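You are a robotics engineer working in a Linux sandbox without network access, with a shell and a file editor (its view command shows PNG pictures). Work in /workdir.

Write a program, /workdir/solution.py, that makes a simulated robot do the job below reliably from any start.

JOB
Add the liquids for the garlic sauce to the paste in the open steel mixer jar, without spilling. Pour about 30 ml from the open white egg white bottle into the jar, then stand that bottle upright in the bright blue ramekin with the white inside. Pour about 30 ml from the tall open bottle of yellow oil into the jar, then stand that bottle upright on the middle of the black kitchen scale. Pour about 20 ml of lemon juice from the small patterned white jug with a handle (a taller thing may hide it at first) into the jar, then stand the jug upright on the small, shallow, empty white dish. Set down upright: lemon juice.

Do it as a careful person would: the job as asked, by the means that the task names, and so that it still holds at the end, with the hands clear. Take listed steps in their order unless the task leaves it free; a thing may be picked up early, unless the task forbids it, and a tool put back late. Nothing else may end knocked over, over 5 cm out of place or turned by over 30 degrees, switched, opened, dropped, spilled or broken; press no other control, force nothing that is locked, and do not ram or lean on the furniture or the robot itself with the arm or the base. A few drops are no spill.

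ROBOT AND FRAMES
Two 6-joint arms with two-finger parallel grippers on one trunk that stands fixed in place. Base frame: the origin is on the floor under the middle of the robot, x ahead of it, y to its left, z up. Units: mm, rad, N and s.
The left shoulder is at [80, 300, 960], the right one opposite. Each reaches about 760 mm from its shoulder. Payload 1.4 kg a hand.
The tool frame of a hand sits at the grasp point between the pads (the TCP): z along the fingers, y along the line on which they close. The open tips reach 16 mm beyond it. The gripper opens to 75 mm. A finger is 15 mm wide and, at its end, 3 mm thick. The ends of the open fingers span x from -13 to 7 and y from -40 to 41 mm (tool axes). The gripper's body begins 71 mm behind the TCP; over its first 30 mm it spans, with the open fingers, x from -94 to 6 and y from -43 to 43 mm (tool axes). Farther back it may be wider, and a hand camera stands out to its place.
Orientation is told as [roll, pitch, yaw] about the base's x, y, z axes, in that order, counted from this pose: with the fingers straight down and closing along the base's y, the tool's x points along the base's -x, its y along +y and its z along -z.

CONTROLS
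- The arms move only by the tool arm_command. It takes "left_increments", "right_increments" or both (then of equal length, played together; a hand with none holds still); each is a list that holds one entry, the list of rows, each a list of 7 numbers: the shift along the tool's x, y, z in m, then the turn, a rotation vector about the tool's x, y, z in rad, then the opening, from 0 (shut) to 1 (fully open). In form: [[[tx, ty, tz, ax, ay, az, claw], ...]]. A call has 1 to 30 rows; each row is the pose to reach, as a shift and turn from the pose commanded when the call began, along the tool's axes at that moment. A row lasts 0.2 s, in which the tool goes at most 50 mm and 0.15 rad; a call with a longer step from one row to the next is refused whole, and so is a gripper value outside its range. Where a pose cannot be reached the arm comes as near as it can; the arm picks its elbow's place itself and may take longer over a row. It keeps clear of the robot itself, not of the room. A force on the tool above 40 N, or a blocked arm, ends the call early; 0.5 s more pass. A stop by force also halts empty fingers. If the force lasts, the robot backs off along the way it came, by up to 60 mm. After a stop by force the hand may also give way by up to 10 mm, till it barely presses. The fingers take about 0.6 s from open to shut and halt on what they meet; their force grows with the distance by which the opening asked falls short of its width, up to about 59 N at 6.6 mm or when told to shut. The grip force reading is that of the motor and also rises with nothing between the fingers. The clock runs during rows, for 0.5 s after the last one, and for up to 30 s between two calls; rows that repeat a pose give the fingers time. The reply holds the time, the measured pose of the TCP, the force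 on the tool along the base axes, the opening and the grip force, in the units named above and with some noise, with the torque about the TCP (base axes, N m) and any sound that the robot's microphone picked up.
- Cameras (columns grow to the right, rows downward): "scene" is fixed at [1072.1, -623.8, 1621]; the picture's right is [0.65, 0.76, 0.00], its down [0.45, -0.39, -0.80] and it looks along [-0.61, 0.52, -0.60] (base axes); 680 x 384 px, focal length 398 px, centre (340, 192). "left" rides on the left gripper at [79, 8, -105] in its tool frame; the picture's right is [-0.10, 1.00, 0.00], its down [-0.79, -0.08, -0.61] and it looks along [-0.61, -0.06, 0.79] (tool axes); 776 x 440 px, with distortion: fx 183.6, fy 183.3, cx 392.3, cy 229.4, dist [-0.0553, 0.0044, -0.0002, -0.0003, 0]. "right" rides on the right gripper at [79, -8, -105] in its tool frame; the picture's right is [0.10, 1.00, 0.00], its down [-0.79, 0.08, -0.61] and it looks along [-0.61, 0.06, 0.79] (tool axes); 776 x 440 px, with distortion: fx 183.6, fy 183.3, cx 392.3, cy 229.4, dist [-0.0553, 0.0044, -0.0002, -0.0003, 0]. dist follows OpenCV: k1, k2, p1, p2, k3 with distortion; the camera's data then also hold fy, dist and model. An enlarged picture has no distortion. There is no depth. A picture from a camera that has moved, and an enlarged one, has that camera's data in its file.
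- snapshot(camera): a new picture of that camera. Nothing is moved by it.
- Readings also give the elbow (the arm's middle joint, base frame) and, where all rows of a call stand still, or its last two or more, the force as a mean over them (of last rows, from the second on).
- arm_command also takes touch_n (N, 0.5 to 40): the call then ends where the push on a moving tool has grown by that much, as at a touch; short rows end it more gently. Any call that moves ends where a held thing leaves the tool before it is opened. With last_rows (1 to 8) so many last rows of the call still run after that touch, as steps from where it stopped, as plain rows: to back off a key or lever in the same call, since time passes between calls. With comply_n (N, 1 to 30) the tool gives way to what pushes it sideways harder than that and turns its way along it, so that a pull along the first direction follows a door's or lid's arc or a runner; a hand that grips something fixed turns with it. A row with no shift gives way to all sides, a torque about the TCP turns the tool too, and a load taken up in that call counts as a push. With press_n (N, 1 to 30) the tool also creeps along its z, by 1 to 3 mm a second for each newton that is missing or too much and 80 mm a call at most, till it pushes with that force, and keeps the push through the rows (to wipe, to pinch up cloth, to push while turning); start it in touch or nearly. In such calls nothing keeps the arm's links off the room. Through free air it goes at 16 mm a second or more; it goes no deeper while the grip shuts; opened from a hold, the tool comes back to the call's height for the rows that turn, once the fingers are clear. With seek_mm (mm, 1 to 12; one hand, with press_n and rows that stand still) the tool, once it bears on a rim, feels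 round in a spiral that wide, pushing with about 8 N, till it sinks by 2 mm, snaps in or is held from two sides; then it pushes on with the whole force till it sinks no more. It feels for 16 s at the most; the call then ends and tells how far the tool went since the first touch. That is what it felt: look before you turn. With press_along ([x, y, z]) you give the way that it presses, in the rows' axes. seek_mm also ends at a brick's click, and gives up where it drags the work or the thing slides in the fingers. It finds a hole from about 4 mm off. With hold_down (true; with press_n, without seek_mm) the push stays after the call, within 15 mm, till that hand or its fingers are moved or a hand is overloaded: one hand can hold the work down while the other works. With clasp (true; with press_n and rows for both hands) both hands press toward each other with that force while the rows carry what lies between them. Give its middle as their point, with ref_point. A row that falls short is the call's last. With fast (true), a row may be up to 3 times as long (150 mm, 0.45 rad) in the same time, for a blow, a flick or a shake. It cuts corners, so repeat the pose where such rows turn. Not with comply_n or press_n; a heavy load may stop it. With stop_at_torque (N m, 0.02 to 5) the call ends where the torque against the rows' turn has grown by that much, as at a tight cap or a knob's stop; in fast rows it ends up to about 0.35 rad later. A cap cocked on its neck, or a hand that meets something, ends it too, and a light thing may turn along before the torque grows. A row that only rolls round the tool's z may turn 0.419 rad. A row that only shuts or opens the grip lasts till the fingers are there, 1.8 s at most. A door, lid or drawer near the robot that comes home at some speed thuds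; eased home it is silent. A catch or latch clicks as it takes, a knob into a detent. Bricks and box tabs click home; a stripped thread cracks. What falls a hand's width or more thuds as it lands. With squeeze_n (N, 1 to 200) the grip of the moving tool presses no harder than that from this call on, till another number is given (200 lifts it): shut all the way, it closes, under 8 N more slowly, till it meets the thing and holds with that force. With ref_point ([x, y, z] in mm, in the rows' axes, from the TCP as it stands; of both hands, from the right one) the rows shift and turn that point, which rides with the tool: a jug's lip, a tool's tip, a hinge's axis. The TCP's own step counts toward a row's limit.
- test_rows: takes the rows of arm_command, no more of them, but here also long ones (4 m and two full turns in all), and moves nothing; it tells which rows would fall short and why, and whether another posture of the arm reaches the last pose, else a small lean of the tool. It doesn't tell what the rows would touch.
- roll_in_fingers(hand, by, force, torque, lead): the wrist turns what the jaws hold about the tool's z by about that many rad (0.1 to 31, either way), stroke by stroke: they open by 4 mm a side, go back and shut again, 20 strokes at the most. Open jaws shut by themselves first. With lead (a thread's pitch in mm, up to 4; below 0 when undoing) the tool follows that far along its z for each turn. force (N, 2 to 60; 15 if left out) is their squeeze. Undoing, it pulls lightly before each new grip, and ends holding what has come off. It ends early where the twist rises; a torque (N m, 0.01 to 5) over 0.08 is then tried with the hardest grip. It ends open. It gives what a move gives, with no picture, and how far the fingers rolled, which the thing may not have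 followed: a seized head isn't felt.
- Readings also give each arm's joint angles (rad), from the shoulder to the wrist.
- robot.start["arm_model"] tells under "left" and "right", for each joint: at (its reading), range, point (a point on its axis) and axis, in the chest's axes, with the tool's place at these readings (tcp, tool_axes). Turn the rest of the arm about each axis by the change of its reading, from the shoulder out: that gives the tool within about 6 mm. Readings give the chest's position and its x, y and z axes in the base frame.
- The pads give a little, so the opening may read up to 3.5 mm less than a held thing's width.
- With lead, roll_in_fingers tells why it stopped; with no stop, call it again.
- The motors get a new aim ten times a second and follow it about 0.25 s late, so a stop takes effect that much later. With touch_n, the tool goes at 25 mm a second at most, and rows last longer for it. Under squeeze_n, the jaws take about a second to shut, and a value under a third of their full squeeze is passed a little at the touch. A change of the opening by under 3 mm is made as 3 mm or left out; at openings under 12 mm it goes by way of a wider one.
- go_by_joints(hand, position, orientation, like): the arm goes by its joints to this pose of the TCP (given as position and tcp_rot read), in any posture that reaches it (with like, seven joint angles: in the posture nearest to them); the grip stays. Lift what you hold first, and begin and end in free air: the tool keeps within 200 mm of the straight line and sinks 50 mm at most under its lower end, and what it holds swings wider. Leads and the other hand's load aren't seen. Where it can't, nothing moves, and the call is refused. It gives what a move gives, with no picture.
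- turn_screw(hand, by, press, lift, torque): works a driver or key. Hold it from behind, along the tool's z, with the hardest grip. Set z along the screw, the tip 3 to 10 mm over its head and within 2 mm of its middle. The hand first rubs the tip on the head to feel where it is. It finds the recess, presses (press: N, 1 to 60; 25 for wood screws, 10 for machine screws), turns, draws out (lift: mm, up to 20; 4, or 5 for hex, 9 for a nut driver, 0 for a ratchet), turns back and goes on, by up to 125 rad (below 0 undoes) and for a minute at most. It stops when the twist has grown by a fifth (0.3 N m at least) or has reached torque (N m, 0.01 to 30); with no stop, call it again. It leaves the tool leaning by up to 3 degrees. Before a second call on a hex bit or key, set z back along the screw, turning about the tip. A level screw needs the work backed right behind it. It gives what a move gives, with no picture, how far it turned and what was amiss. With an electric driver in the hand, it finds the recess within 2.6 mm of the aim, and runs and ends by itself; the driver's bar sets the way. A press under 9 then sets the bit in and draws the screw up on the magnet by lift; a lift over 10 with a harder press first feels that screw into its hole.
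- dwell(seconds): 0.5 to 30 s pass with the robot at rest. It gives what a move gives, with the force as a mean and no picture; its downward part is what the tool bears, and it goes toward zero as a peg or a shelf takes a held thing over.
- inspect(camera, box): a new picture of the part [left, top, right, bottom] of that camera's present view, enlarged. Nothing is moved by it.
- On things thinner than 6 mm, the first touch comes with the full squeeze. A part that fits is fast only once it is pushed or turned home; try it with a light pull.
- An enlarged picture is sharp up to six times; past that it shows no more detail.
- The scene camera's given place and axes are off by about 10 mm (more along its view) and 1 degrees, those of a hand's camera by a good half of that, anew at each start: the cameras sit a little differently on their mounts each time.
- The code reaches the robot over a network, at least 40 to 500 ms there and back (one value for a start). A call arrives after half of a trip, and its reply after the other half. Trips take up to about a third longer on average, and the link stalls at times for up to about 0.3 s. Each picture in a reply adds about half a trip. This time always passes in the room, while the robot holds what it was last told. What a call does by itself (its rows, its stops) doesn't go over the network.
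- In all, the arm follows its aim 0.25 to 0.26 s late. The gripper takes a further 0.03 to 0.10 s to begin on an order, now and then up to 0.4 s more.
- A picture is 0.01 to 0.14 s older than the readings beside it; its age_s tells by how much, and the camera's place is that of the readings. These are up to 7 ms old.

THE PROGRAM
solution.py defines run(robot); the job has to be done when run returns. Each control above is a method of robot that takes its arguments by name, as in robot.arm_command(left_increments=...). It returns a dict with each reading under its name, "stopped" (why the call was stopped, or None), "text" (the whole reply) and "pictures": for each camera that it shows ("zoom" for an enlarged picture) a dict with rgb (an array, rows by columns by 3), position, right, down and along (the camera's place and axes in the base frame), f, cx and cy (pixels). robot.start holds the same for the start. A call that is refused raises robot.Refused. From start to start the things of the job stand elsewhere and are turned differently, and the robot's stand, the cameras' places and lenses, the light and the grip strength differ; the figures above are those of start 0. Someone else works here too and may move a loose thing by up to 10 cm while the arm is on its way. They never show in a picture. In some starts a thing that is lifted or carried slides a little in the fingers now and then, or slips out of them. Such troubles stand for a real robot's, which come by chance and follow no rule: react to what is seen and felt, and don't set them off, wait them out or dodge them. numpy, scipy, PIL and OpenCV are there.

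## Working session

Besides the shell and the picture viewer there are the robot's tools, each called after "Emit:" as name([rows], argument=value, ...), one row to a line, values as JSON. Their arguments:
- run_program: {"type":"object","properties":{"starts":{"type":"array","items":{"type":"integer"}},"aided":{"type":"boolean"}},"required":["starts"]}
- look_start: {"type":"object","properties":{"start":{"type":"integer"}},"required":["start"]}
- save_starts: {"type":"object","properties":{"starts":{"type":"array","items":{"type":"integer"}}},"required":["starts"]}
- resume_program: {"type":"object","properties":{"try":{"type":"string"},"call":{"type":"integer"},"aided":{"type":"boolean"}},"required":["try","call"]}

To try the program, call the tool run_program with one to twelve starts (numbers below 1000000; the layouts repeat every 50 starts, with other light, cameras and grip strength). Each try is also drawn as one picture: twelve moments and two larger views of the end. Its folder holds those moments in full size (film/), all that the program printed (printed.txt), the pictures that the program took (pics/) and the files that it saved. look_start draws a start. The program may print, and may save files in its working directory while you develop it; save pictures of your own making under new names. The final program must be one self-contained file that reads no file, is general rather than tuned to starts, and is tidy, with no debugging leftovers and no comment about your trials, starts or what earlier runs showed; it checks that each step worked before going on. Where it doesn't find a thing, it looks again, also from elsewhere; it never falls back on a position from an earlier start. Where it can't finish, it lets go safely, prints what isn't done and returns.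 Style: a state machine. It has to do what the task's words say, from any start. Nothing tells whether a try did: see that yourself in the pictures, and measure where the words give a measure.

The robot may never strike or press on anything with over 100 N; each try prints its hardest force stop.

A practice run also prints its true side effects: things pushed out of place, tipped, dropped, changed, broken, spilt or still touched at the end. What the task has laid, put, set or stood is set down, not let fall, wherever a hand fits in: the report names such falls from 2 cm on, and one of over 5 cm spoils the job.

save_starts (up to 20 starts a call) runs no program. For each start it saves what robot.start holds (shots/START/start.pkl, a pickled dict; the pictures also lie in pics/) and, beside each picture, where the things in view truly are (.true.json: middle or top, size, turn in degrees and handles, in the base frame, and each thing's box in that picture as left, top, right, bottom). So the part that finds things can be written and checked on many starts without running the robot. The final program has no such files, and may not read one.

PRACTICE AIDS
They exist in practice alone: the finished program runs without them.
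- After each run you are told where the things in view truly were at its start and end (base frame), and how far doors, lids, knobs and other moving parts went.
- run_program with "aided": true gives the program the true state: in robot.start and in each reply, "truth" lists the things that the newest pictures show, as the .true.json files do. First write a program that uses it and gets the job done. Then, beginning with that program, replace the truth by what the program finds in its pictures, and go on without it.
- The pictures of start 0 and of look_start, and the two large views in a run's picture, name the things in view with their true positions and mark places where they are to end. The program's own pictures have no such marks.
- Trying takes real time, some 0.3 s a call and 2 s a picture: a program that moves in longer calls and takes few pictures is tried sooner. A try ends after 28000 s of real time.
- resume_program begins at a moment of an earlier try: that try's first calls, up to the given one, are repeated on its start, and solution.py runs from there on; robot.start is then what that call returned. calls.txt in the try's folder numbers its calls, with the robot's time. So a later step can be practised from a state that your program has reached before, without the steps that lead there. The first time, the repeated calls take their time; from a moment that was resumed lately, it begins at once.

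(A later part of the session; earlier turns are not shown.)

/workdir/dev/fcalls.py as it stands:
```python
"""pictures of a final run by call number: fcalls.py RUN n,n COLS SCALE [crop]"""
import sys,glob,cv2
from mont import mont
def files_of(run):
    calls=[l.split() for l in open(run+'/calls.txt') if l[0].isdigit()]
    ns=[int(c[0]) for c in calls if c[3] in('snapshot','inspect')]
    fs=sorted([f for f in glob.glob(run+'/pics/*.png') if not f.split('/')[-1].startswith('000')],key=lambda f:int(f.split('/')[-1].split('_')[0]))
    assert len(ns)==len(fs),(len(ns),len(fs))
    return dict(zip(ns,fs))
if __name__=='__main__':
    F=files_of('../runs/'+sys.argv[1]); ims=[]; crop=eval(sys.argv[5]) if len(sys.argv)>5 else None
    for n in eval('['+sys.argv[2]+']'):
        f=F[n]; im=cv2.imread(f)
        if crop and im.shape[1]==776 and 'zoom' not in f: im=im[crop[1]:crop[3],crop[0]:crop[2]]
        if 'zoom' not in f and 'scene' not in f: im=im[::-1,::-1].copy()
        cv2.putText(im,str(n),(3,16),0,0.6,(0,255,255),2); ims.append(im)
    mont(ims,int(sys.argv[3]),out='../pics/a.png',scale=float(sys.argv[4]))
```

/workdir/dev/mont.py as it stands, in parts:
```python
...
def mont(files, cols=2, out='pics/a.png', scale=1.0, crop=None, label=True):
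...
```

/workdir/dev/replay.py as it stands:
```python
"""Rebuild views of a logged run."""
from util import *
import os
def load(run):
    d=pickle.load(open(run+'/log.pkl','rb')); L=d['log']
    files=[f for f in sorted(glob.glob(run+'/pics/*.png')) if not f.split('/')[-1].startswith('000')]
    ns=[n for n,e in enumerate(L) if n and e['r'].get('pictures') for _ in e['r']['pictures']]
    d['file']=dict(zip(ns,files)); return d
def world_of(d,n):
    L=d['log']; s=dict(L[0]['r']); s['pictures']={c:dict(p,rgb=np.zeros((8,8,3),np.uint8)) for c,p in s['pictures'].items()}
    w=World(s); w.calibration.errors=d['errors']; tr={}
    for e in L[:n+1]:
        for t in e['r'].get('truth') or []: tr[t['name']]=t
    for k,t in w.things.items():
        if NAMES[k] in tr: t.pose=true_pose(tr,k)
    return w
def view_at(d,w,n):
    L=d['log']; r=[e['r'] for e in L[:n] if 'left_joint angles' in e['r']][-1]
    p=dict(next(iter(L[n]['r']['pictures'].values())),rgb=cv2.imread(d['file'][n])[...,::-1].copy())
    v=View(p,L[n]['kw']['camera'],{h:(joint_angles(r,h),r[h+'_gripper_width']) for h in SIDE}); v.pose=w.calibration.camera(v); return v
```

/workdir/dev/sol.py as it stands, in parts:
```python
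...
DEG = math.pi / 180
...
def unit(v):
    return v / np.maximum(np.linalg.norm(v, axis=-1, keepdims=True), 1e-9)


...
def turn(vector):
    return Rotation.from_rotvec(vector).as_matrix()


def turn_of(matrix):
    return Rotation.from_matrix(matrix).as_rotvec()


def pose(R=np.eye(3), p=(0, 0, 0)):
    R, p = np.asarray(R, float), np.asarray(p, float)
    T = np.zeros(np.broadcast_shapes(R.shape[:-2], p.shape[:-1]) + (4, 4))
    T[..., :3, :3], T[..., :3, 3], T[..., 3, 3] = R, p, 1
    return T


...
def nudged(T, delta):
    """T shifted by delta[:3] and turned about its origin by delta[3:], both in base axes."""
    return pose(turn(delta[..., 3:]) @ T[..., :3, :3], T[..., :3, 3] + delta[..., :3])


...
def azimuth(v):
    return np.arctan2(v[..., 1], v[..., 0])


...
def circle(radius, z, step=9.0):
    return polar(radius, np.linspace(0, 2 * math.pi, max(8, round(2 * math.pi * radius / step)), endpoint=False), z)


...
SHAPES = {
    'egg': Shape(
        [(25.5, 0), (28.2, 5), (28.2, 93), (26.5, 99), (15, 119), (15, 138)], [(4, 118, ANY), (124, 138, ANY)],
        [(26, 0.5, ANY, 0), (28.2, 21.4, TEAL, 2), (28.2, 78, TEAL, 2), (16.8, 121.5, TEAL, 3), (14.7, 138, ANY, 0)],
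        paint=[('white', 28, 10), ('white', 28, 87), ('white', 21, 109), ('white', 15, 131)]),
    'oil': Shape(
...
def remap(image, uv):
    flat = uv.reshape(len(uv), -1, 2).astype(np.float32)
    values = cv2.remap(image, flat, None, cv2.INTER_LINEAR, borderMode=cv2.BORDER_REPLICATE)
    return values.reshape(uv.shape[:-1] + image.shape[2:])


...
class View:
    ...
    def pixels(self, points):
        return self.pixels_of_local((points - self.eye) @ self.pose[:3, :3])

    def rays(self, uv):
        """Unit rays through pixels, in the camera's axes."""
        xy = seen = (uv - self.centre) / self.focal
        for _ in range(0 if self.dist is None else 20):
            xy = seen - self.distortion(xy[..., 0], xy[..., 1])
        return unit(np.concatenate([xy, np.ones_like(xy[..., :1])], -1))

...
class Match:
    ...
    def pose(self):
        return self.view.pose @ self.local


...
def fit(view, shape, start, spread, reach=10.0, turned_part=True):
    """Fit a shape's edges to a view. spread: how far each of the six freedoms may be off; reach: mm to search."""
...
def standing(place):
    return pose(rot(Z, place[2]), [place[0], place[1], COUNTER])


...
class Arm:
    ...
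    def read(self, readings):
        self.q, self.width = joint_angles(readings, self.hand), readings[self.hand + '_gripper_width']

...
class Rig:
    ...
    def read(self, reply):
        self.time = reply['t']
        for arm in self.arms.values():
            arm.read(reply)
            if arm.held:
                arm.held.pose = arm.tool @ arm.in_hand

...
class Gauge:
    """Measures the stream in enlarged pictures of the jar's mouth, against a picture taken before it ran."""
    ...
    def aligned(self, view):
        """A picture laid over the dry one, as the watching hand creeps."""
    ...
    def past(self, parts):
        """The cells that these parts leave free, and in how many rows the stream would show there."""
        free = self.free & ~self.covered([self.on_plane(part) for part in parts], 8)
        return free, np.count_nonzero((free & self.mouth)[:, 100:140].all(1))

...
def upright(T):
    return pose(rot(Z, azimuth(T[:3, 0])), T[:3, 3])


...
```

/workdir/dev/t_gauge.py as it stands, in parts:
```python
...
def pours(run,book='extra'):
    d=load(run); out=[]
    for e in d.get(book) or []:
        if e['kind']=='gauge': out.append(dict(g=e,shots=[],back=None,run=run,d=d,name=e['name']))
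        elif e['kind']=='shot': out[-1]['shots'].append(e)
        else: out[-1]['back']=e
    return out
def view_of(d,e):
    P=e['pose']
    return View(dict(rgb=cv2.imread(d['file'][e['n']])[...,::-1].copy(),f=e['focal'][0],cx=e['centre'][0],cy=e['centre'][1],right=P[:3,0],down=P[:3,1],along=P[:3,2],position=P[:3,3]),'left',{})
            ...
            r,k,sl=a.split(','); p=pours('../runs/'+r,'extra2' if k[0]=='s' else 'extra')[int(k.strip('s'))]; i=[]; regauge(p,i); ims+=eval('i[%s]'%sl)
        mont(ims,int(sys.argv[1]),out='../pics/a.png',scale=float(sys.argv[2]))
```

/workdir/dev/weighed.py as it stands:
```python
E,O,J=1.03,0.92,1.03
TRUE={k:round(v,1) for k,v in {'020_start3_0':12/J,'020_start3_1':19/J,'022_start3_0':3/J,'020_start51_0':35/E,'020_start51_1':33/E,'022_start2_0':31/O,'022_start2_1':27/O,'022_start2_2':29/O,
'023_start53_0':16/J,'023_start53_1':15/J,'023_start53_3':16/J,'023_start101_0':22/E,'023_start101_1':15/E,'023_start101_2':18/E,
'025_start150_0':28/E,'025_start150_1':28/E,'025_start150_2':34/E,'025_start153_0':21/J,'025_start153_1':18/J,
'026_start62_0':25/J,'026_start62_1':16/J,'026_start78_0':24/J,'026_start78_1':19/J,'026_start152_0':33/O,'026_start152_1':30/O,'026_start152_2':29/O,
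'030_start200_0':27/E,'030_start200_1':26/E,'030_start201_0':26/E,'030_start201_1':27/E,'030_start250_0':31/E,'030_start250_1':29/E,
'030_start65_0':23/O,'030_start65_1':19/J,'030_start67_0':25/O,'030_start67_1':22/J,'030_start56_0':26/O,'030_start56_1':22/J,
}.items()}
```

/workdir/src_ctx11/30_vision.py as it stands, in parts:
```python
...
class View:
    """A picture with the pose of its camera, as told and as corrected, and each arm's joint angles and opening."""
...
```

Emit:
resume_program(try="031_start30", call=358, aided=true)

```text
start 30: the program ran to its end; ended at 623 s after 191 calls; force stops 0; side effects: none; picture: runs/033_start30/film.png
truly, at the start (base frame, mm): egg white bottle middle [525.0, 223.0, 969.0], turned 105.0 degrees; steel mixer jar middle [654.0, -20.0, 986.0], turned -180.0 degrees; ramekin middle [651.0, 341.0, 923.0], turned -141.0 degrees; oil bottle middle [639.0, -152.0, 1009.0], turned 9.0 degrees; kitchen scale pan top [598.0, -350.0, 918.0], turned -90.0 degrees; lemon juice jug middle [747.0, -273.0, 940.0], turned 76.0 degrees; dip dish middle [516.0, -180.0, 913.0], turned -52.0 degrees; kitchen scale tare button middle [494.0, -405.0, 919.0], slid to -0.0 (shut 0.0, open 2.0); egg white bottle cap middle [550.0, 350.0, 908.0], turned -90.0 degrees; kitchen scale middle [580.0, -350.0, 909.0], turned -90.0 degrees; lid clip middle [510.0, 591.0, 918.0], turned to 0.0 degrees (shut 0.0, open 95.0); lid clip middle [636.0, 534.0, 918.0], turned to 0.0 degrees (shut 0.0, open 95.0); domed lid middle [590.0, 600.0, 950.0], turned -90.0 degrees; small feed cap middle [590.0, 600.0, 1004.0], turned -90.0 degrees; top drawer middle [689.0, -58.0, 779.0], slid to 0.0 (shut 0.0, open 475.0); salt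 pot middle [750.0, -515.0, 920.0], turned -90.0 degrees
truly, at the end (base frame, mm): egg white bottle middle [598.0, -351.0, 987.0], turned 39.0 degrees; steel mixer jar middle [654.0, -20.0, 986.0], turned -180.0 degrees; ramekin middle [649.0, 341.0, 923.0], turned -140.0 degrees; oil bottle middle [746.0, -283.0, 1009.0], turned -29.0 degrees; kitchen scale pan top [598.0, -350.0, 918.0], turned -90.0 degrees; lemon juice jug middle [529.0, -167.0, 948.0], turned 60.0 degrees; dip dish middle [516.0, -180.0, 913.0], turned -52.0 degrees; kitchen scale tare button middle [494.0, -405.0, 919.0], slid to -0.0 (shut 0.0, open 2.0); kitchen scale middle [580.0, -350.0, 909.0], turned -90.0 degrees; egg white bottle cap middle [550.0, 350.0, 908.0], turned -90.0 degrees; salt pot middle [750.0, -515.0, 920.0], turned -90.0 degrees; small feed cap middle [590.0, 600.0, 1004.0], turned -90.0 degrees; domed lid middle [590.0, 600.0, 950.0], turned -90.0 degrees; lid clip middle [636.0, 534.0, 918.0], turned to 0.0 degrees (shut 0.0, open 95.0)
truly, parts that move: kitchen scale tare button slides from 0 (shut) to 2 (open) mm: -0 at the start, -0 to -0 on the way, -0 at the end; lid clip turns from 0 (shut) to 95 (open) degrees: 0 at the start, 0 to 0 on the way, 0 at the end; lid clip turns from 0 (shut) to 95 (open) degrees: 0 at the start, 0 to 0 on the way, 0 at the end; top drawer slides from 0 (shut) to 475 (open) mm: 0 at the start, 0 to 0 on the way, 0 at the end; speed dial turns from 0 (shut) to 120 (open) degrees: 0 at the start, 0 to 0 on the way, 0 at the end; drive coupler turns from 0 (shut) to 360 (open) degrees: -0 at the start, -0 to -0 on the way, -0 at the end; lid clip turns from 0 (shut) to 95 (open) degrees: 0 at the start, 0 to 0 on the way, 0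 at the end; second drawer slides from 0 (shut) to 475 (open) mm: 0 at the start, 0 to 0 on the way, 0 at the end
sim 622.8 real 1050 MB 136 poured {'egg': 0, 'oil': 0, 'jug': 0} left [] ['30 set_down: the oil bottle did not come down']
```

```bash
cd /workdir; ls runs | tail -3
```

```text
032_start32
032_start33
033_start30
```

```bash
cd /workdir; python3 - <<'E'
import sys; sys.path.insert(0,'dev')
from mont import mont
fs=[f'runs/{r}/w_{k}.png' for r in ('032_start30','033_start30','032_start31','032_start32','032_start33') for k in ('egg','oil','jug')]
mont(fs,3,'pics/a.png',0.8,label=False)
import cv2
ims=[cv2.imread(f'runs/031_start{s}/film.png')[618:980] for s in (30,31,32)]
mont(ims,1,'pics/b.png',1,label=False)
E
grep -n -B12 -A6 "did not come" runs/033_start30/notes.txt | cut -c1-150; grep -h "seated" runs/032*/notes.txt | head -3;  grep -h "first" runs/032*/notes.txt | cut -c1-80
```

```text
11- 17 STATE close 396.80
12- 18 closed 61.40
13- 19 sight oil 0.66 0.59 [-0.4  0.3  0.7 -0.1  0.6 -0. ]
14- 19 first 0.67 0.59 [-0.2  0.  -0.  -0.1  0.8 -0. ]
15- 19 STATE lift 398.50
16- 21 held 0.63 0.63 0.68 [ 0.  -0.1  0.   0.  -0.   0. ] 2.06 61.40
17- 21 STATE choose 401.50
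18- 21 STATE carry_to_goal 401.50
19- 22 held 0.64 0.63 0.68 [ 0.  -0.1  0.   0.  -0.1 -0. ] 2.06 61.40
20- 24 STATE set_down 408.50
21- 25 held 0.60 0.61 0.66 [ 0.2 -0.4  0.  -0.2 -0.  -0. ] 1.62 61.40
22- 29 down [ 0.7 -0.4 20.3  0.  -1.   0.1] [-0.   0.6 -0.1 -0.4 -0.1  0. ]
23:set down: the oil bottle did not come down
24- 30 STATE recover 415.60
25- 31 held 0.60 0.60 0.66 [ 0.1 -0.3  0.  -0.  -0.1  0. ] 1.86 61.40
26- 31 STATE choose 415.60
27- 31 STATE carry_to_goal 415.60
28- 32 held 0.59 0.60 0.66 [ 0.1 -0.3  0.  -0.1 -0.   0. ] 1.86 61.40
29- 34 STATE set_down 421.40
 34 first 0.44 0.97 [-3.1  1.2 -0.8  0.3  2.1  0. ]
 66 first 0.52 0.89 [-3.5 -2.4 -0.8 -1.5  2.5 -0. ]
102 first 0.63 0.81 [-0.4 -0.1 -0.1 -0.2  0.9  0. ]
134 first 0.61 0.70 [-0.2  0.2 -0.  -0.7  0.1 -0. ]
180 first 0.67 0.54 [-0.4 -1.5 -0.  -0.5  0.8 -0. ]
221 first 0.43 0.86 [ 1.4  0.3  0.5 -0.1  0.1  0.1]
 34 first 0.56 0.91 [-2.4  2.1 -0.5  1.4  2.   0. ]
 67 first 0.53 0.94 [-0.9  0.5 -0.  -0.1  0.7 -0. ]
107 first 0.61 0.84 [-0.2 -0.2 -0.  -0.1  0.7  0. ]
141 first 0.51 0.65 [-0.1  1.  -0.  -0.   0.7  0. ]
176 first 0.55 0.60 [-3.   1.4 -0.7  0.4  2.4 -0. ]
222 first 0.50 0.80 [ 0.  -0.1 -0.  -0.2  0.3 -0.1]
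 34 first 0.64 0.86 [-0.2  0.9 -0.1  0.9  1.   0. ]
 66 first 0.60 0.88 [-0.4  0.1 -0.  -0.4  0.4  0. ]
107 first 0.61 0.80 [-0.2 -0.1 -0.   0.   0.5 -0. ]
139 first 0.66 0.63 [-0.1  0.7 -0.  -0.   0.3 -0. ]
180 first 0.62 0.57 [-0.1 -0.3 -0.  -0.3  0.4 -0. ]
224 first 0.51 0.85 [ 0.3 -0.   0.1 -0.  -0.4 -0.1]
 35 first 0.63 0.91 [-1.   0.3 -0.1  0.4  1.4  0. ]
 67 first 0.43 0.94 [-3.7 -3.  -1.1 -1.9  2.6 -0. ]
108 first 0.54 0.85 [-0.2 -0.7 -0.  -0.4  0.3  0. ]
139 first 0.58 0.65 [-0.1 -0.7 -0.  -0.8  0.4  0. ]
178 first 0.62 0.59 [-0.3 -0.7 -0.  -0.5  0.7 -0. ]
219 first 0.47 0.86 [-0.2  2.2 -0.   0.5  0.1  0.1]
```

View /workdir/pics/a.png

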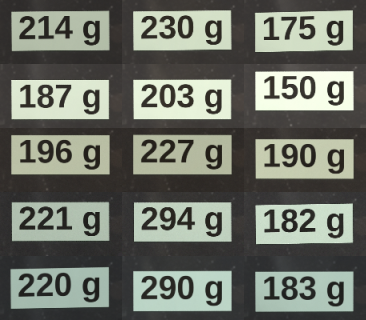

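View /workdir/pics/b.png

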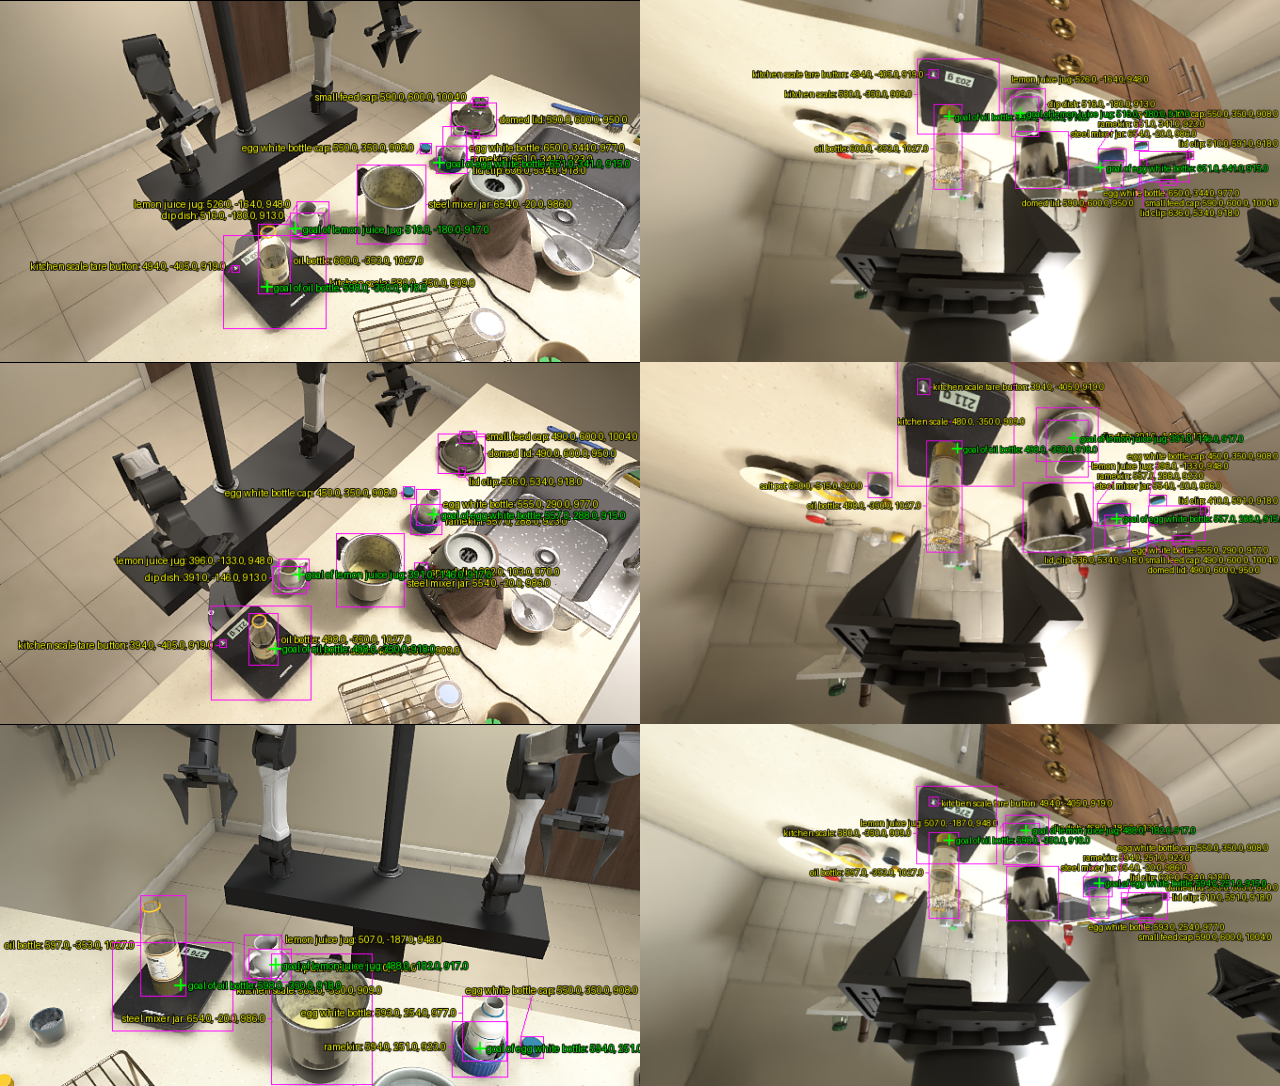

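```bash
cd /workdir/dev; cat > fpours.py <<'E'
"""find the pours of a final run: runs of (arm_command, inspect)"""
from fcalls import *
import json,numpy as np
def pours_of(run):
    calls=[l.split() for l in open(run+'/calls.txt') if l[0].isdigit()]; out=[]; cur=[]
    for a,b in zip(calls,calls[1:]):
        if a[3]=='arm_command' and b[3]=='inspect' and (not cur or int(b[0])==cur[-1][0]+2): cur.append((int(b[0]),float(a[1])))
        elif cur and int(b[0])>=cur[-1][0]+2:
            if len(cur)>4: out.append(cur)
            cur=[]
            if a[3]=='arm_command' and b[3]=='inspect': cur.append((int(b[0]),float(a[1])))
    return out
if __name__=='__main__':
    for r in sorted(glob.glob('../runs/'+sys.argv[1]+'*')):
        for p in pours_of(r): print(r[8:],p[0][0],p[-1][0],len(p),' '.join(f'{t-p[0][1]:.1f}' for n,t in p))
E
python3 fpours.py 031; head -3 ../runs/031_start31/calls.txt; cat ../runs/031_start31/pics/*_zoom.json | head -c 600
```

```text
031_start30 57 95 20 0.0 2.0 3.9 5.9 7.8 9.8 11.7 13.5 15.0 16.2 17.4 18.5 19.7 21.0 22.2 23.4 24.5 25.7 26.8 28.0
031_start30 160 224 33 0.0 1.9 3.9 5.8 7.8 9.3 10.6 11.8 13.0 14.2 15.3 16.5 17.6 18.8 19.9 21.1 22.2 23.4 24.5 25.7 26.8 28.0 29.1 30.3 31.5 32.6 33.7 34.9 36.1 37.2 38.4 39.5 40.7
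031_start30 297 331 18 0.0 2.0 4.0 5.9 7.9 9.5 11.0 12.6 13.8 14.9 16.1 17.3 18.4 19.6 21.2 22.3 23.5 24.7
031_start31 59 97 20 0.0 2.3 4.6 6.9 9.2 11.5 13.8 15.7 17.6 19.5 21.0 22.6 24.1 25.6 27.1 28.6 30.1 31.6 33.1 34.7
031_start31 171 225 28 0.0 2.3 4.6 6.9 9.2 11.2 12.7 14.2 15.8 17.3 18.8 20.3 21.8 23.3 24.8 26.3 27.9 29.4 30.9 32.4 33.9 35.4 37.0 38.5 40.0 41.5 43.0 44.5
031_start31 305 329 13 0.0 2.3 4.6 7.0 8.5 10.0 11.5 13.0 14.5 16.1 17.7 19.2 20.7
031_start32 61 97 19 0.0 2.1 4.3 6.3 8.4 10.4 12.5 13.8 15.0 16.3 17.5 18.8 20.1 21.3 22.6 23.9 25.1 26.4 27.6
031_start32 167 213 24 0.0 2.0 4.1 6.1 8.2 9.8 11.1 12.3 13.6 14.9 16.2 17.4 18.7 19.9 21.2 22.5 23.7 25.0 26.3 27.5 28.7 30.0 31.2 32.5
031_start32 284 314 16 0.0 2.1 4.1 6.2 8.3 9.9 11.2 13.0 14.6 15.9 17.2 18.4 19.6 20.9 22.5 23.7
031_start33 57 103 24 0.0 1.7 3.4 5.1 6.8 8.5 10.2 11.5 12.4 13.4 14.4 15.3 16.2 17.1 18.0 19.0 19.9 20.8 21.7 22.6 23.5 24.4 25.3 26.2
031_start33 183 239 29 0.0 1.7 3.4 5.1 6.8 8.1 9.0 10.0 10.9 11.8 12.7 13.6 14.5 15.4 16.3 17.2 18.1 19.0 19.9 20.9 21.7 22.7 23.7 24.6 25.5 26.4 27.5 28.4 29.3
031_start33 312 344 17 0.0 1.8 3.5 5.2 6.5 7.4 8.6 9.5 10.4 11.3 12.2 13.2 14.1 15.0 16.3 17.2 18.2
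1 2.4 s arm_command
2 4.6 s arm_command
3 4.9 s snapshot
{"position": [237.4, 386.2, 1209.6], "right": [0.2805, 0.9563, 0.0829], "down": [0.191, -0.1403, 0.9715], "along": [0.9407, -0.2567, -0.222], "f": 316.3, "cx": 564.9, "cy": 401.5, "age_s": 0.098}{"position": [237.3, -388.0, 1208.1], "right": [-0.2727, 0.9587, -0.0801], "down": [0.1932, 0.1362, 0.9717], "along": [0.9425, 0.2494, -0.2223], "f": 315.2, "cx": 208.5, "cy": 402.0, "age_s": 0.078}{"position": [902.2, -625.0, 2154.5], "right": [0.7452, 0.6668, 0.0], "down": [0.5597, -0.6255, -0.5436], "along": [-0.3625, 0.4051, -0.8393], "f": 1543.9, "cx": -0.8, "cy": 278.0, "age_s": 0.096}{"position"
```

```bash
cd /workdir/dev; python3 fcalls.py 031_start31 "169,*range(171,226,2)" 6 0.42 || sed -n 165,172p ../runs/031_start31/calls.txt
```

```text
(no output)
```

View /workdir/pics/a.png

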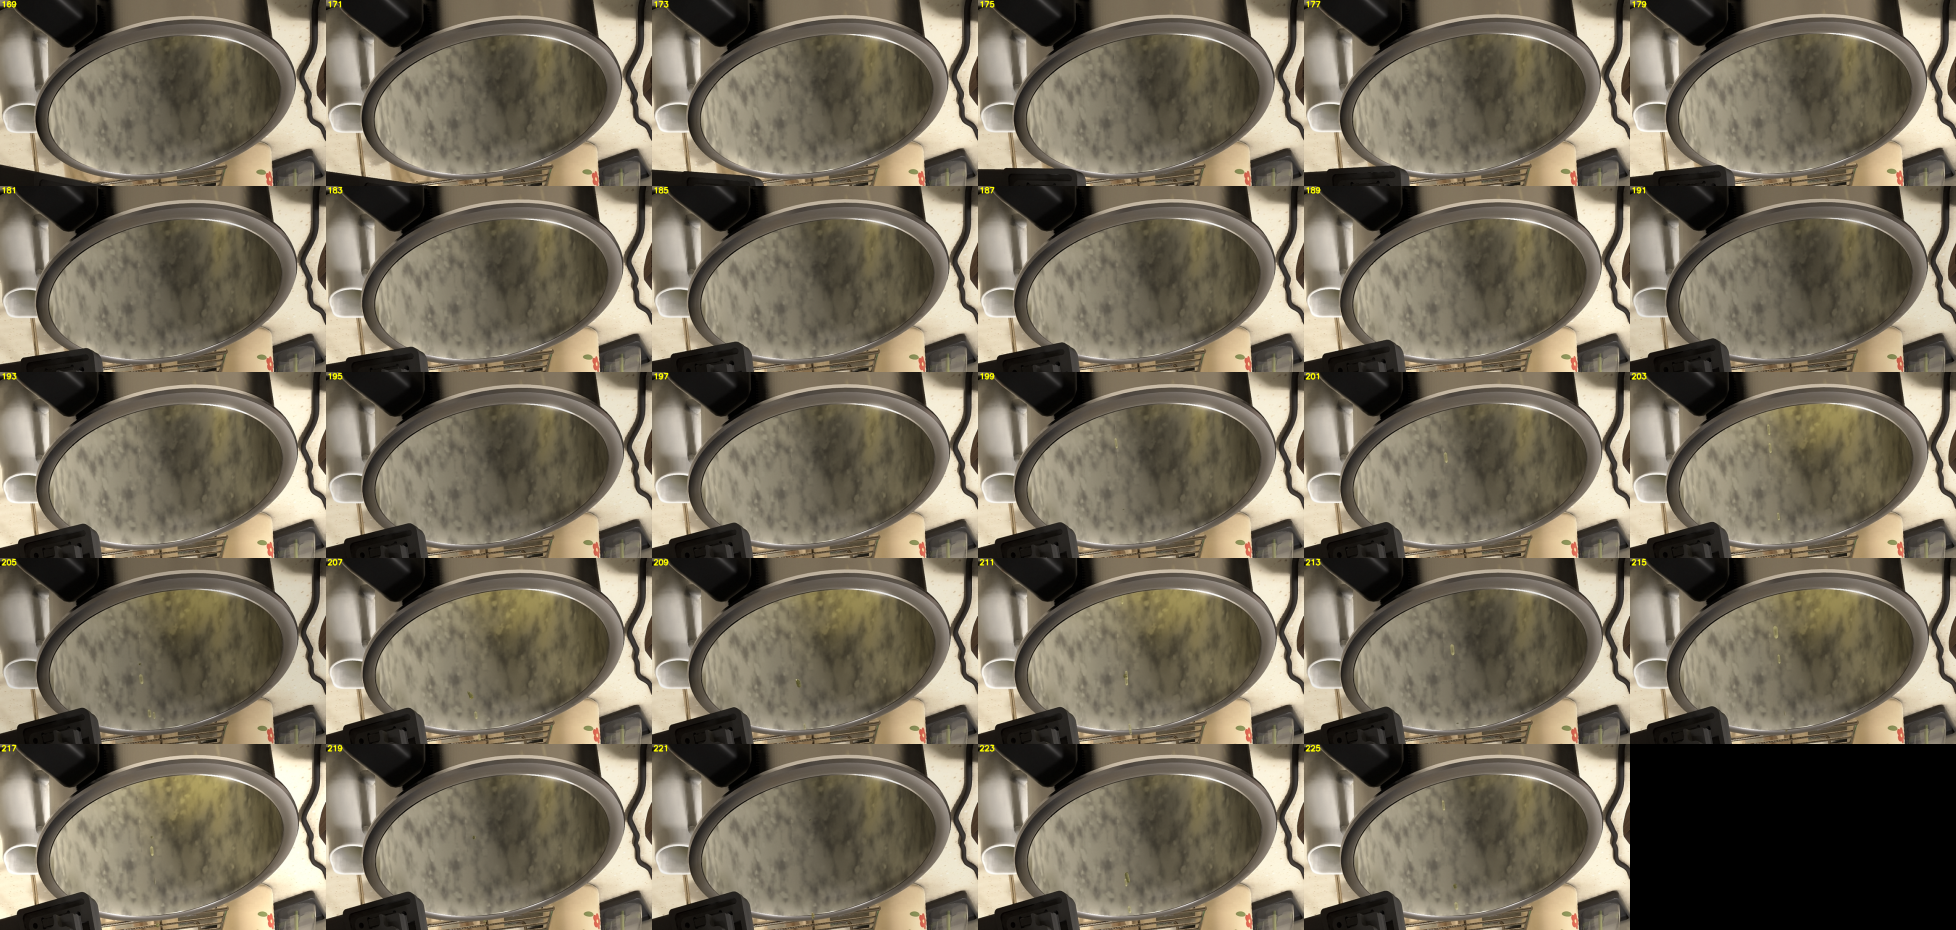

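```bash
cd /workdir/dev; cat > t_oilset.py <<'E'
"""Rectified stream windows of all weighed pours -> /workdir/cache/set_<name>.dat"""
from t_gauge import *
from weighed import TRUE
import fpours, json
def final_view(f):
    p=json.load(open(f[:-4]+'.json')); p['rgb']=cv2.imread(f)[...,::-1].copy()
    v=View({k:(np.array(x) if isinstance(x,list) else x) for k,x in p.items()},'left',{}); v.pose=v.told; return v
JAR={30:(670,-20),31:(570,-20),32:(670,-20),33:(652,-3)}
def final_pour(s,k):
    run=f'../runs/031_start{s}'; F=fpours.files_of(run); P=fpours.pours_of(run)[k]
    return final_view(F[P[0][0]-2]),[(final_view(F[n]),t) for n,t in P]
if __name__=='__main__':
    rows=[]
    for s in 30,31,32,33:
        dry,shots=final_pour(s,1); print(s,dry.focal,dry.size,dry.eye)
        rows+=[cv2.putText(v.rgb[::-1,::-1,::-1][20:420,int(sys.argv[1]):int(sys.argv[1])+150].copy(),f'{s} {i}',(2,14),0,.5,(0,255,255),1) for i,(v,t) in list(enumerate(shots))[-12:]]
    mont(rows,12,out='../pics/a.png')
E
python3 t_oilset.py 365; grep -n "class View" -A50 ../src/30_vision.py
```

```text
30 [982.8 982.8] [776 443] [ 442.   143.5 1183.1]
31 [901.2 901.2] [776 443] [ 337.9  111.8 1214. ]
32 [927.3 927.3] [776 443] [ 439.6  150.7 1168.3]
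33 [955.6 955.6] [776 443] [ 427.8  166.2 1171.6]
13:class View:
14-    """A picture with the pose of its camera, as told and as corrected, and each arm's joint angles and opening."""
15-
16-    def __init__(self, picture, camera, postures):
17-        self.camera, self.postures, self.rgb = camera, postures, np.asarray(picture['rgb'])
18-        self.level, self.fingers, self.age = None, None, picture.get('age_s', 0.0)
19-        self.focal = np.array([picture['f'], picture.get('fy') or picture['f']], float)
20-        self.centre = np.array([picture['cx'], picture['cy']], float)
21-        self.dist = picture.get('dist')
22-        axes = np.array([picture['right'], picture['down'], picture['along']]).T
23-        self.pose = self.told = pose(turn(turn_of(axes)), picture['position'])
24-        self.size = np.array(self.rgb.shape[1::-1])
25-        red, green, blue = np.moveaxis(np.log(self.rgb.astype(np.float32) + 24), -1, 0)
26-        self.tones = np.dstack([(red + green + blue) / 3, red - green, (red + green) / 2 - blue])
27-        self.kept = {}
28-        self.screen([])
29-
30-    @property
31-    def eye(self):
32-        return self.pose[:3, 3]
33-
34-    def distortion(self, x, y):
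35-        k1, k2, p1, p2, k3 = self.dist
36-        r2 = x * x + y * y
37-        gain = r2 * (k1 + r2 * (k2 + r2 * k3))
38-        return np.stack([x * gain + 2 * p1 * x * y + p2 * (r2 + 2 * x * x),
39-                         y * gain + 2 * p2 * x * y + p1 * (r2 + 2 * y * y)], -1)
40-
41-    def pixels_of_local(self, local):
42-        xy = np.clip(local[..., :2] / np.maximum(local[..., 2:], 1.0), -6, 6)
43-        if self.dist is not None:
44-            xy = xy + self.distortion(xy[..., 0], xy[..., 1])
45-        return self.centre + self.focal * xy
46-
47-    def pixels(self, points):
48-        return self.pixels_of_local((points - self.eye) @ self.pose[:3, :3])
49-
50-    def rays(self, uv):
51-        """Unit rays through pixels, in the camera's axes."""
52-        xy = seen = (uv - self.centre) / self.focal
53-        for _ in range(0 if self.dist is None else 20):
54-            xy = seen - self.distortion(xy[..., 0], xy[..., 1])
55-        return unit(np.concatenate([xy, np.ones_like(xy[..., :1])], -1))
56-
57-    def pixels_per_mm(self, point):
58-        across = np.linalg.svd((point - self.eye)[None])[2][1:]
59-        return max(0.1, np.linalg.norm(self.pixels(point + across) - self.pixels(point), axis=1).mean())
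60-
61-    def screen(self, bodies):
62-        """Note how far the view is free, given the convex bodies that stand in it."""
63-        self.depth = np.full(self.rgb.shape[:2], np.inf, np.float32)
```

View /workdir/pics/a.png

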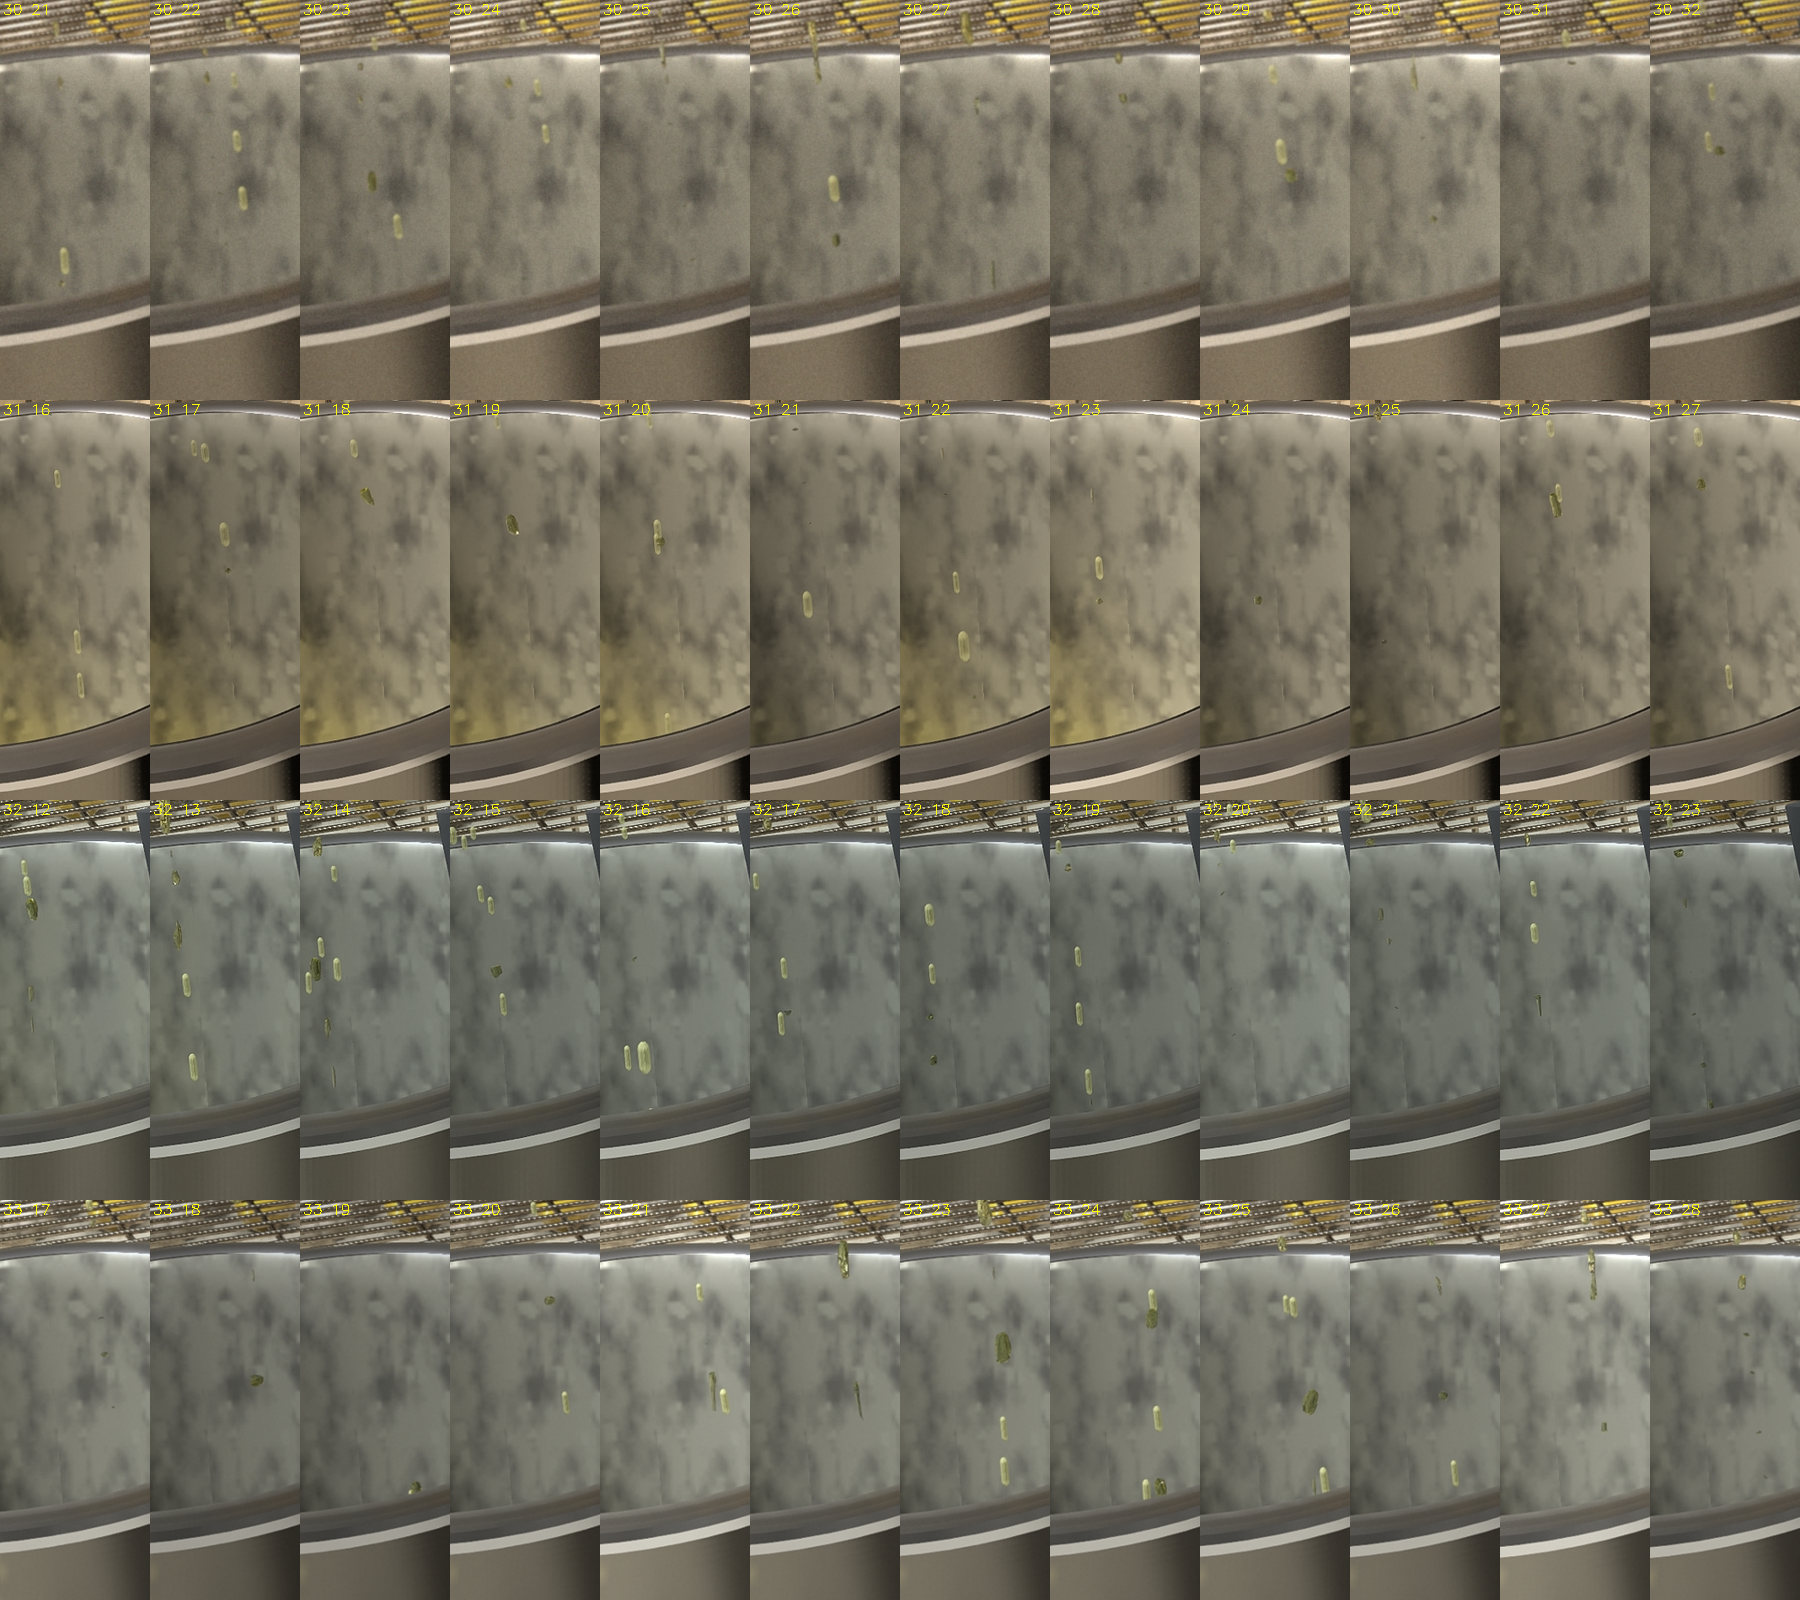

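```bash
cd /workdir/dev; cat > t_oilset.py <<'E'
"""Rectified stream windows of all weighed pours -> /workdir/cache/set_<name>.dat"""
from t_gauge import *
from weighed import TRUE
import fpours, json
def final_view(f):
    p=json.load(open(f[:-4]+'.json')); p['rgb']=cv2.imread(f)[...,::-1].copy()
    return View({k:(np.array(x) if isinstance(x,list) else x) for k,x in p.items()},'left',{})
def final_pour(s,k):
    run=f'../runs/031_start{s}'; F=fpours.files_of(run); P=fpours.pours_of(run)[k]
    return final_view(F[P[0][0]-2]),[(final_view(F[n]),t) for n,t in P]
def windows(g,views,parts):
    out=[]
    for v,p in zip(views,parts):
        if p is not None: g.free,rows=g.past(p)
        try: g.aligned(v)
        except Failed: pass
        out.append(dict(rgb=remap(v.rgb,remap(g.pixels,g.cells+g.drift)),clear=g.free&g.mouth))
    return out
if __name__=='__main__':
    name=sys.argv[1]; S={}
    for key,true in TRUE.items():
        r,k=key.rsplit('_',1)
        if not os.path.exists(f'/workdir/cache/{key}.pkl') or pickle.load(open(f'/workdir/cache/{key}.pkl','rb'))['name']!=name: continue
        p=pours('../runs/'+r)[int(k)]; dry=view_of(p['d'],p['g']); g=Gauge(dry,p['g']['jar'],p['g']['lip'],.45); sh=p['shots']
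        W=windows(g,(view_of(p['d'],e) for e in sh),[e['parts'] for e in sh])
        for w,e in zip(W,sh): w.update({a:e[a] for a in('tilt','t','began','pause','age','flow')})
        S[key]=dict(true=true,dry=remap(dry.rgb,g.pixels),frames=W,top=g.corner[1],back=p['back'],g={a:p['g'][a] for a in('t','tilt')},camera=p['g'].get('camera'))
    for s,(x,true) in ({30:(445,29.3),31:(425,17.4),32:(400,19.6),33:(465,37.)} if name=='oil' else {}).items():
        dry,shots=final_pour(s,1); dist=dry.focal[0]*184/776*1.03
        rim=dry.eye+dist*dry.pose[:3,:3]@dry.rays(dry.size/2-[0,12]); J=pose(rot(Z,math.pi),rim-Z*171)
        for _ in range(2): m=fit(dry,SHAPES['jar'],J,np.r_[10,10,10,3*DEG,3*DEG,.1],25); J=m.pose
        dry.pose=pose(turn(turn_of(J[:3,:3].T@rot(Z,azimuth(J[:3,0])).T@rot(Z,2*azimuth(J[:3,0])))*0),[0,0,0])@dry.pose
        U=upright(J); dry.pose=U@inv(J)@dry.pose; J=U; rim=J[:3,3]+Z*171
        ray=dry.pose[:3,:3]@dry.rays(np.array([776.-x,221])); n=unit((rim-dry.eye)*[1,1,0]); P=dry.eye+ray*((rim-dry.eye)@n/(ray@n)); lip=np.r_[P[:2],rim[2]+62]
        g=Gauge(dry,J,lip,.45); W=windows(g,[v for v,t in shots],[None]*len(shots))
        for w,(v,t) in zip(W,shots): w.update(t=t,tilt=0,age=v.age,flow=None)
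        S[f'031_start{s}_1']=dict(true=true,dry=remap(dry.rgb,g.pixels),frames=W,top=g.corner[1],back=None); print(s,m.score)
    pickle.dump(S,open(f'/workdir/cache/set_{name}.dat','wb'))
    for k,P in S.items(): print(k,P['true'],P['dry'].shape,'top',round(P['top']),'rows',[round(P['top']+.3*y) for y in np.flatnonzero(P['frames'][-1]['clear'][:,120])[[0,-1]]],len(P['frames']))
    mont([P['frames'][-3]['rgb'][:,30:210,::-1] for P in S.values()],7,out='../pics/a.png')
E
time python3 t_oilset.py oil
```

```text
30 0.3194846220513072
31 0.4257086091126708
32 0.401044706262058
33 0.4242622537429943
022_start2_0 33.7 (293, 240, 3) top 36 rows [42, 104] 33
022_start2_1 29.3 (293, 240, 3) top 36 rows [42, 104] 40
022_start2_2 31.5 (288, 240, 3) top 37 rows [43, 104] 44
026_start152_0 35.9 (292, 240, 3) top 36 rows [42, 105] 12
026_start152_1 32.6 (289, 240, 3) top 37 rows [43, 105] 15
026_start152_2 31.5 (290, 240, 3) top 37 rows [43, 105] 15
030_start65_0 25.0 (293, 240, 3) top 36 rows [42, 105] 32
030_start67_0 27.2 (301, 240, 3) top 34 rows [41, 105] 23
030_start56_0 28.3 (291, 240, 3) top 37 rows [43, 105] 28
031_start30_1 29.3 (160, 240, 3) top 46 rows [49, 83] 33
031_start31_1 17.4 (234, 240, 3) top 42 rows [46, 93] 28
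031_start32_1 19.6 (184, 240, 3) top 44 rows [47, 86] 24
031_start33_1 37.0 (190, 240, 3) top 43 rows [48, 86] 29
real	0m17.290s
user	0m16.674s
sys	0m0.997s
```

View /workdir/pics/a.png

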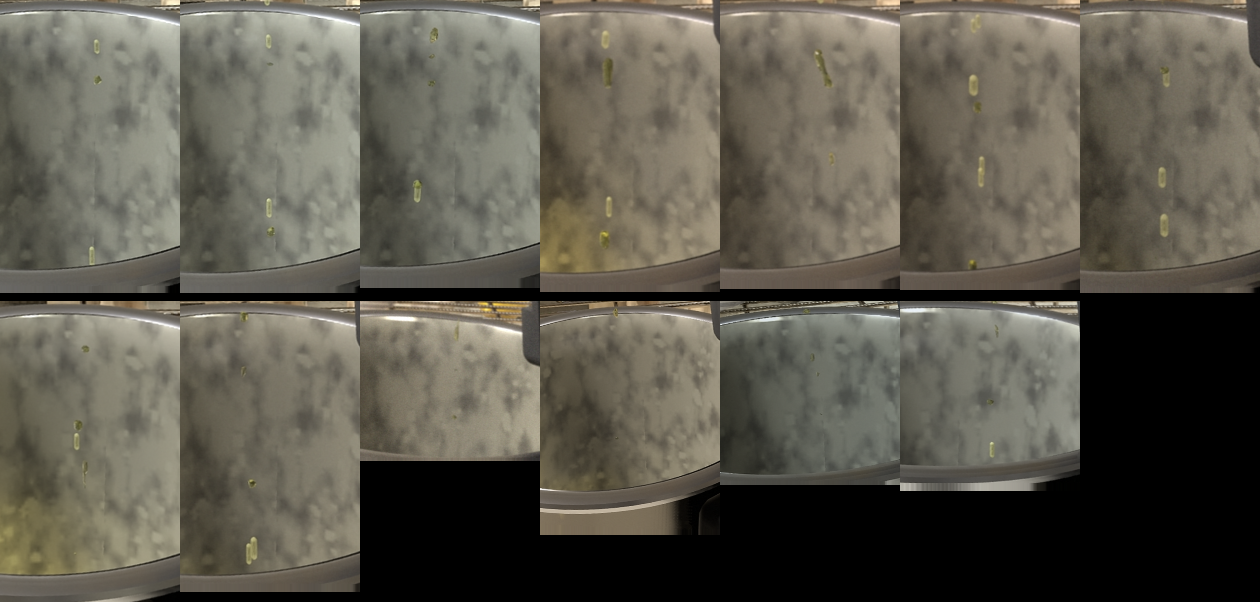

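```bash
cd /workdir/dev; python3 - <<'E'
s=open('t_oilset.py').read()
a=s.index("        dry,shots=final_pour(s,1); dist"); b=s.index("        U=upright(J)")
s=s[:a]+"""        dry,shots=final_pour(s,1); J=standing([*{30:(670,-20),31:(570,-20),32:(670,-20),33:(652,-3)}[s],math.pi]); rim=J[:3,3]+Z*171
        for _ in range(4):
            uv=dry.pixels(rim+circle(92,0)); a,b=(dry.pose[:3,:3]@dry.rays(c) for c in(dry.size/2,(uv.min(0)+uv.max(0))/2)); dry.pose=pose(turn(np.cross(a,b))@dry.pose[:3,:3],dry.eye)
        m=max((fit(dry,SHAPES['jar'],nudged(J,np.r_[0,0,0,r*DEG*unit((rim-dry.eye)*[1,1,0])]),np.r_[10,10,10,3*DEG,3*DEG,.1],25) for r in(-4,0,4)),key=lambda m:m.score); J=m.pose
"""+s[b:]
open('t_oilset.py','w').write(s)
E
python3 t_oilset.py oil | grep -v "^02\|^030"; cat > t_blobs.py <<'E'
from util import *
import sys
def tones(rgb):
    r,g,b=np.moveaxis(np.log(rgb.astype(np.float32)+24),-1,0); return np.dstack([(r+g+b)/3,r-g,(r+g)/2-b])
def change(rgb,dry):
    d=tones(rgb)-tones(dry); return np.dstack([d[...,c]-median_filter(d[...,c],size=(1,31)) for c in(0,2)])
if __name__=='__main__':
    S=pickle.load(open(f'/workdir/cache/set_{sys.argv[1]}.dat','rb')); ims=[]
    for k in sys.argv[2].split(','):
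        P=next(P for key,P in S.items() if k in key)
        for f in P['frames'][-7:]:
            c=change(f['rgb'],P['dry']); g=lambda a:np.dstack([np.clip(128+a*600,0,255).astype(np.uint8)]*3)
            ims.append(np.hstack([a[:240,85:155] for a in(f['rgb'][...,::-1],g(c[...,0]),g(c[...,1]))]))
    mont(ims,7,out='../pics/a.png',scale=1.3)
E
python3 t_blobs.py oil start30,start32,start33,start65,start152_0
```

```text
30 0.65071366337426
31 0.6850131275433026
32 0.6868441304702206
33 0.6701021908236008
031_start30_1 29.3 (204, 240, 3) top 40 rows [45, 89] 33
031_start31_1 17.4 (309, 240, 3) top 30 rows [37, 103] 28
031_start32_1 19.6 (220, 240, 3) top 39 rows [43, 91] 24
031_start33_1 37.0 (209, 240, 3) top 40 rows [45, 89] 29
```

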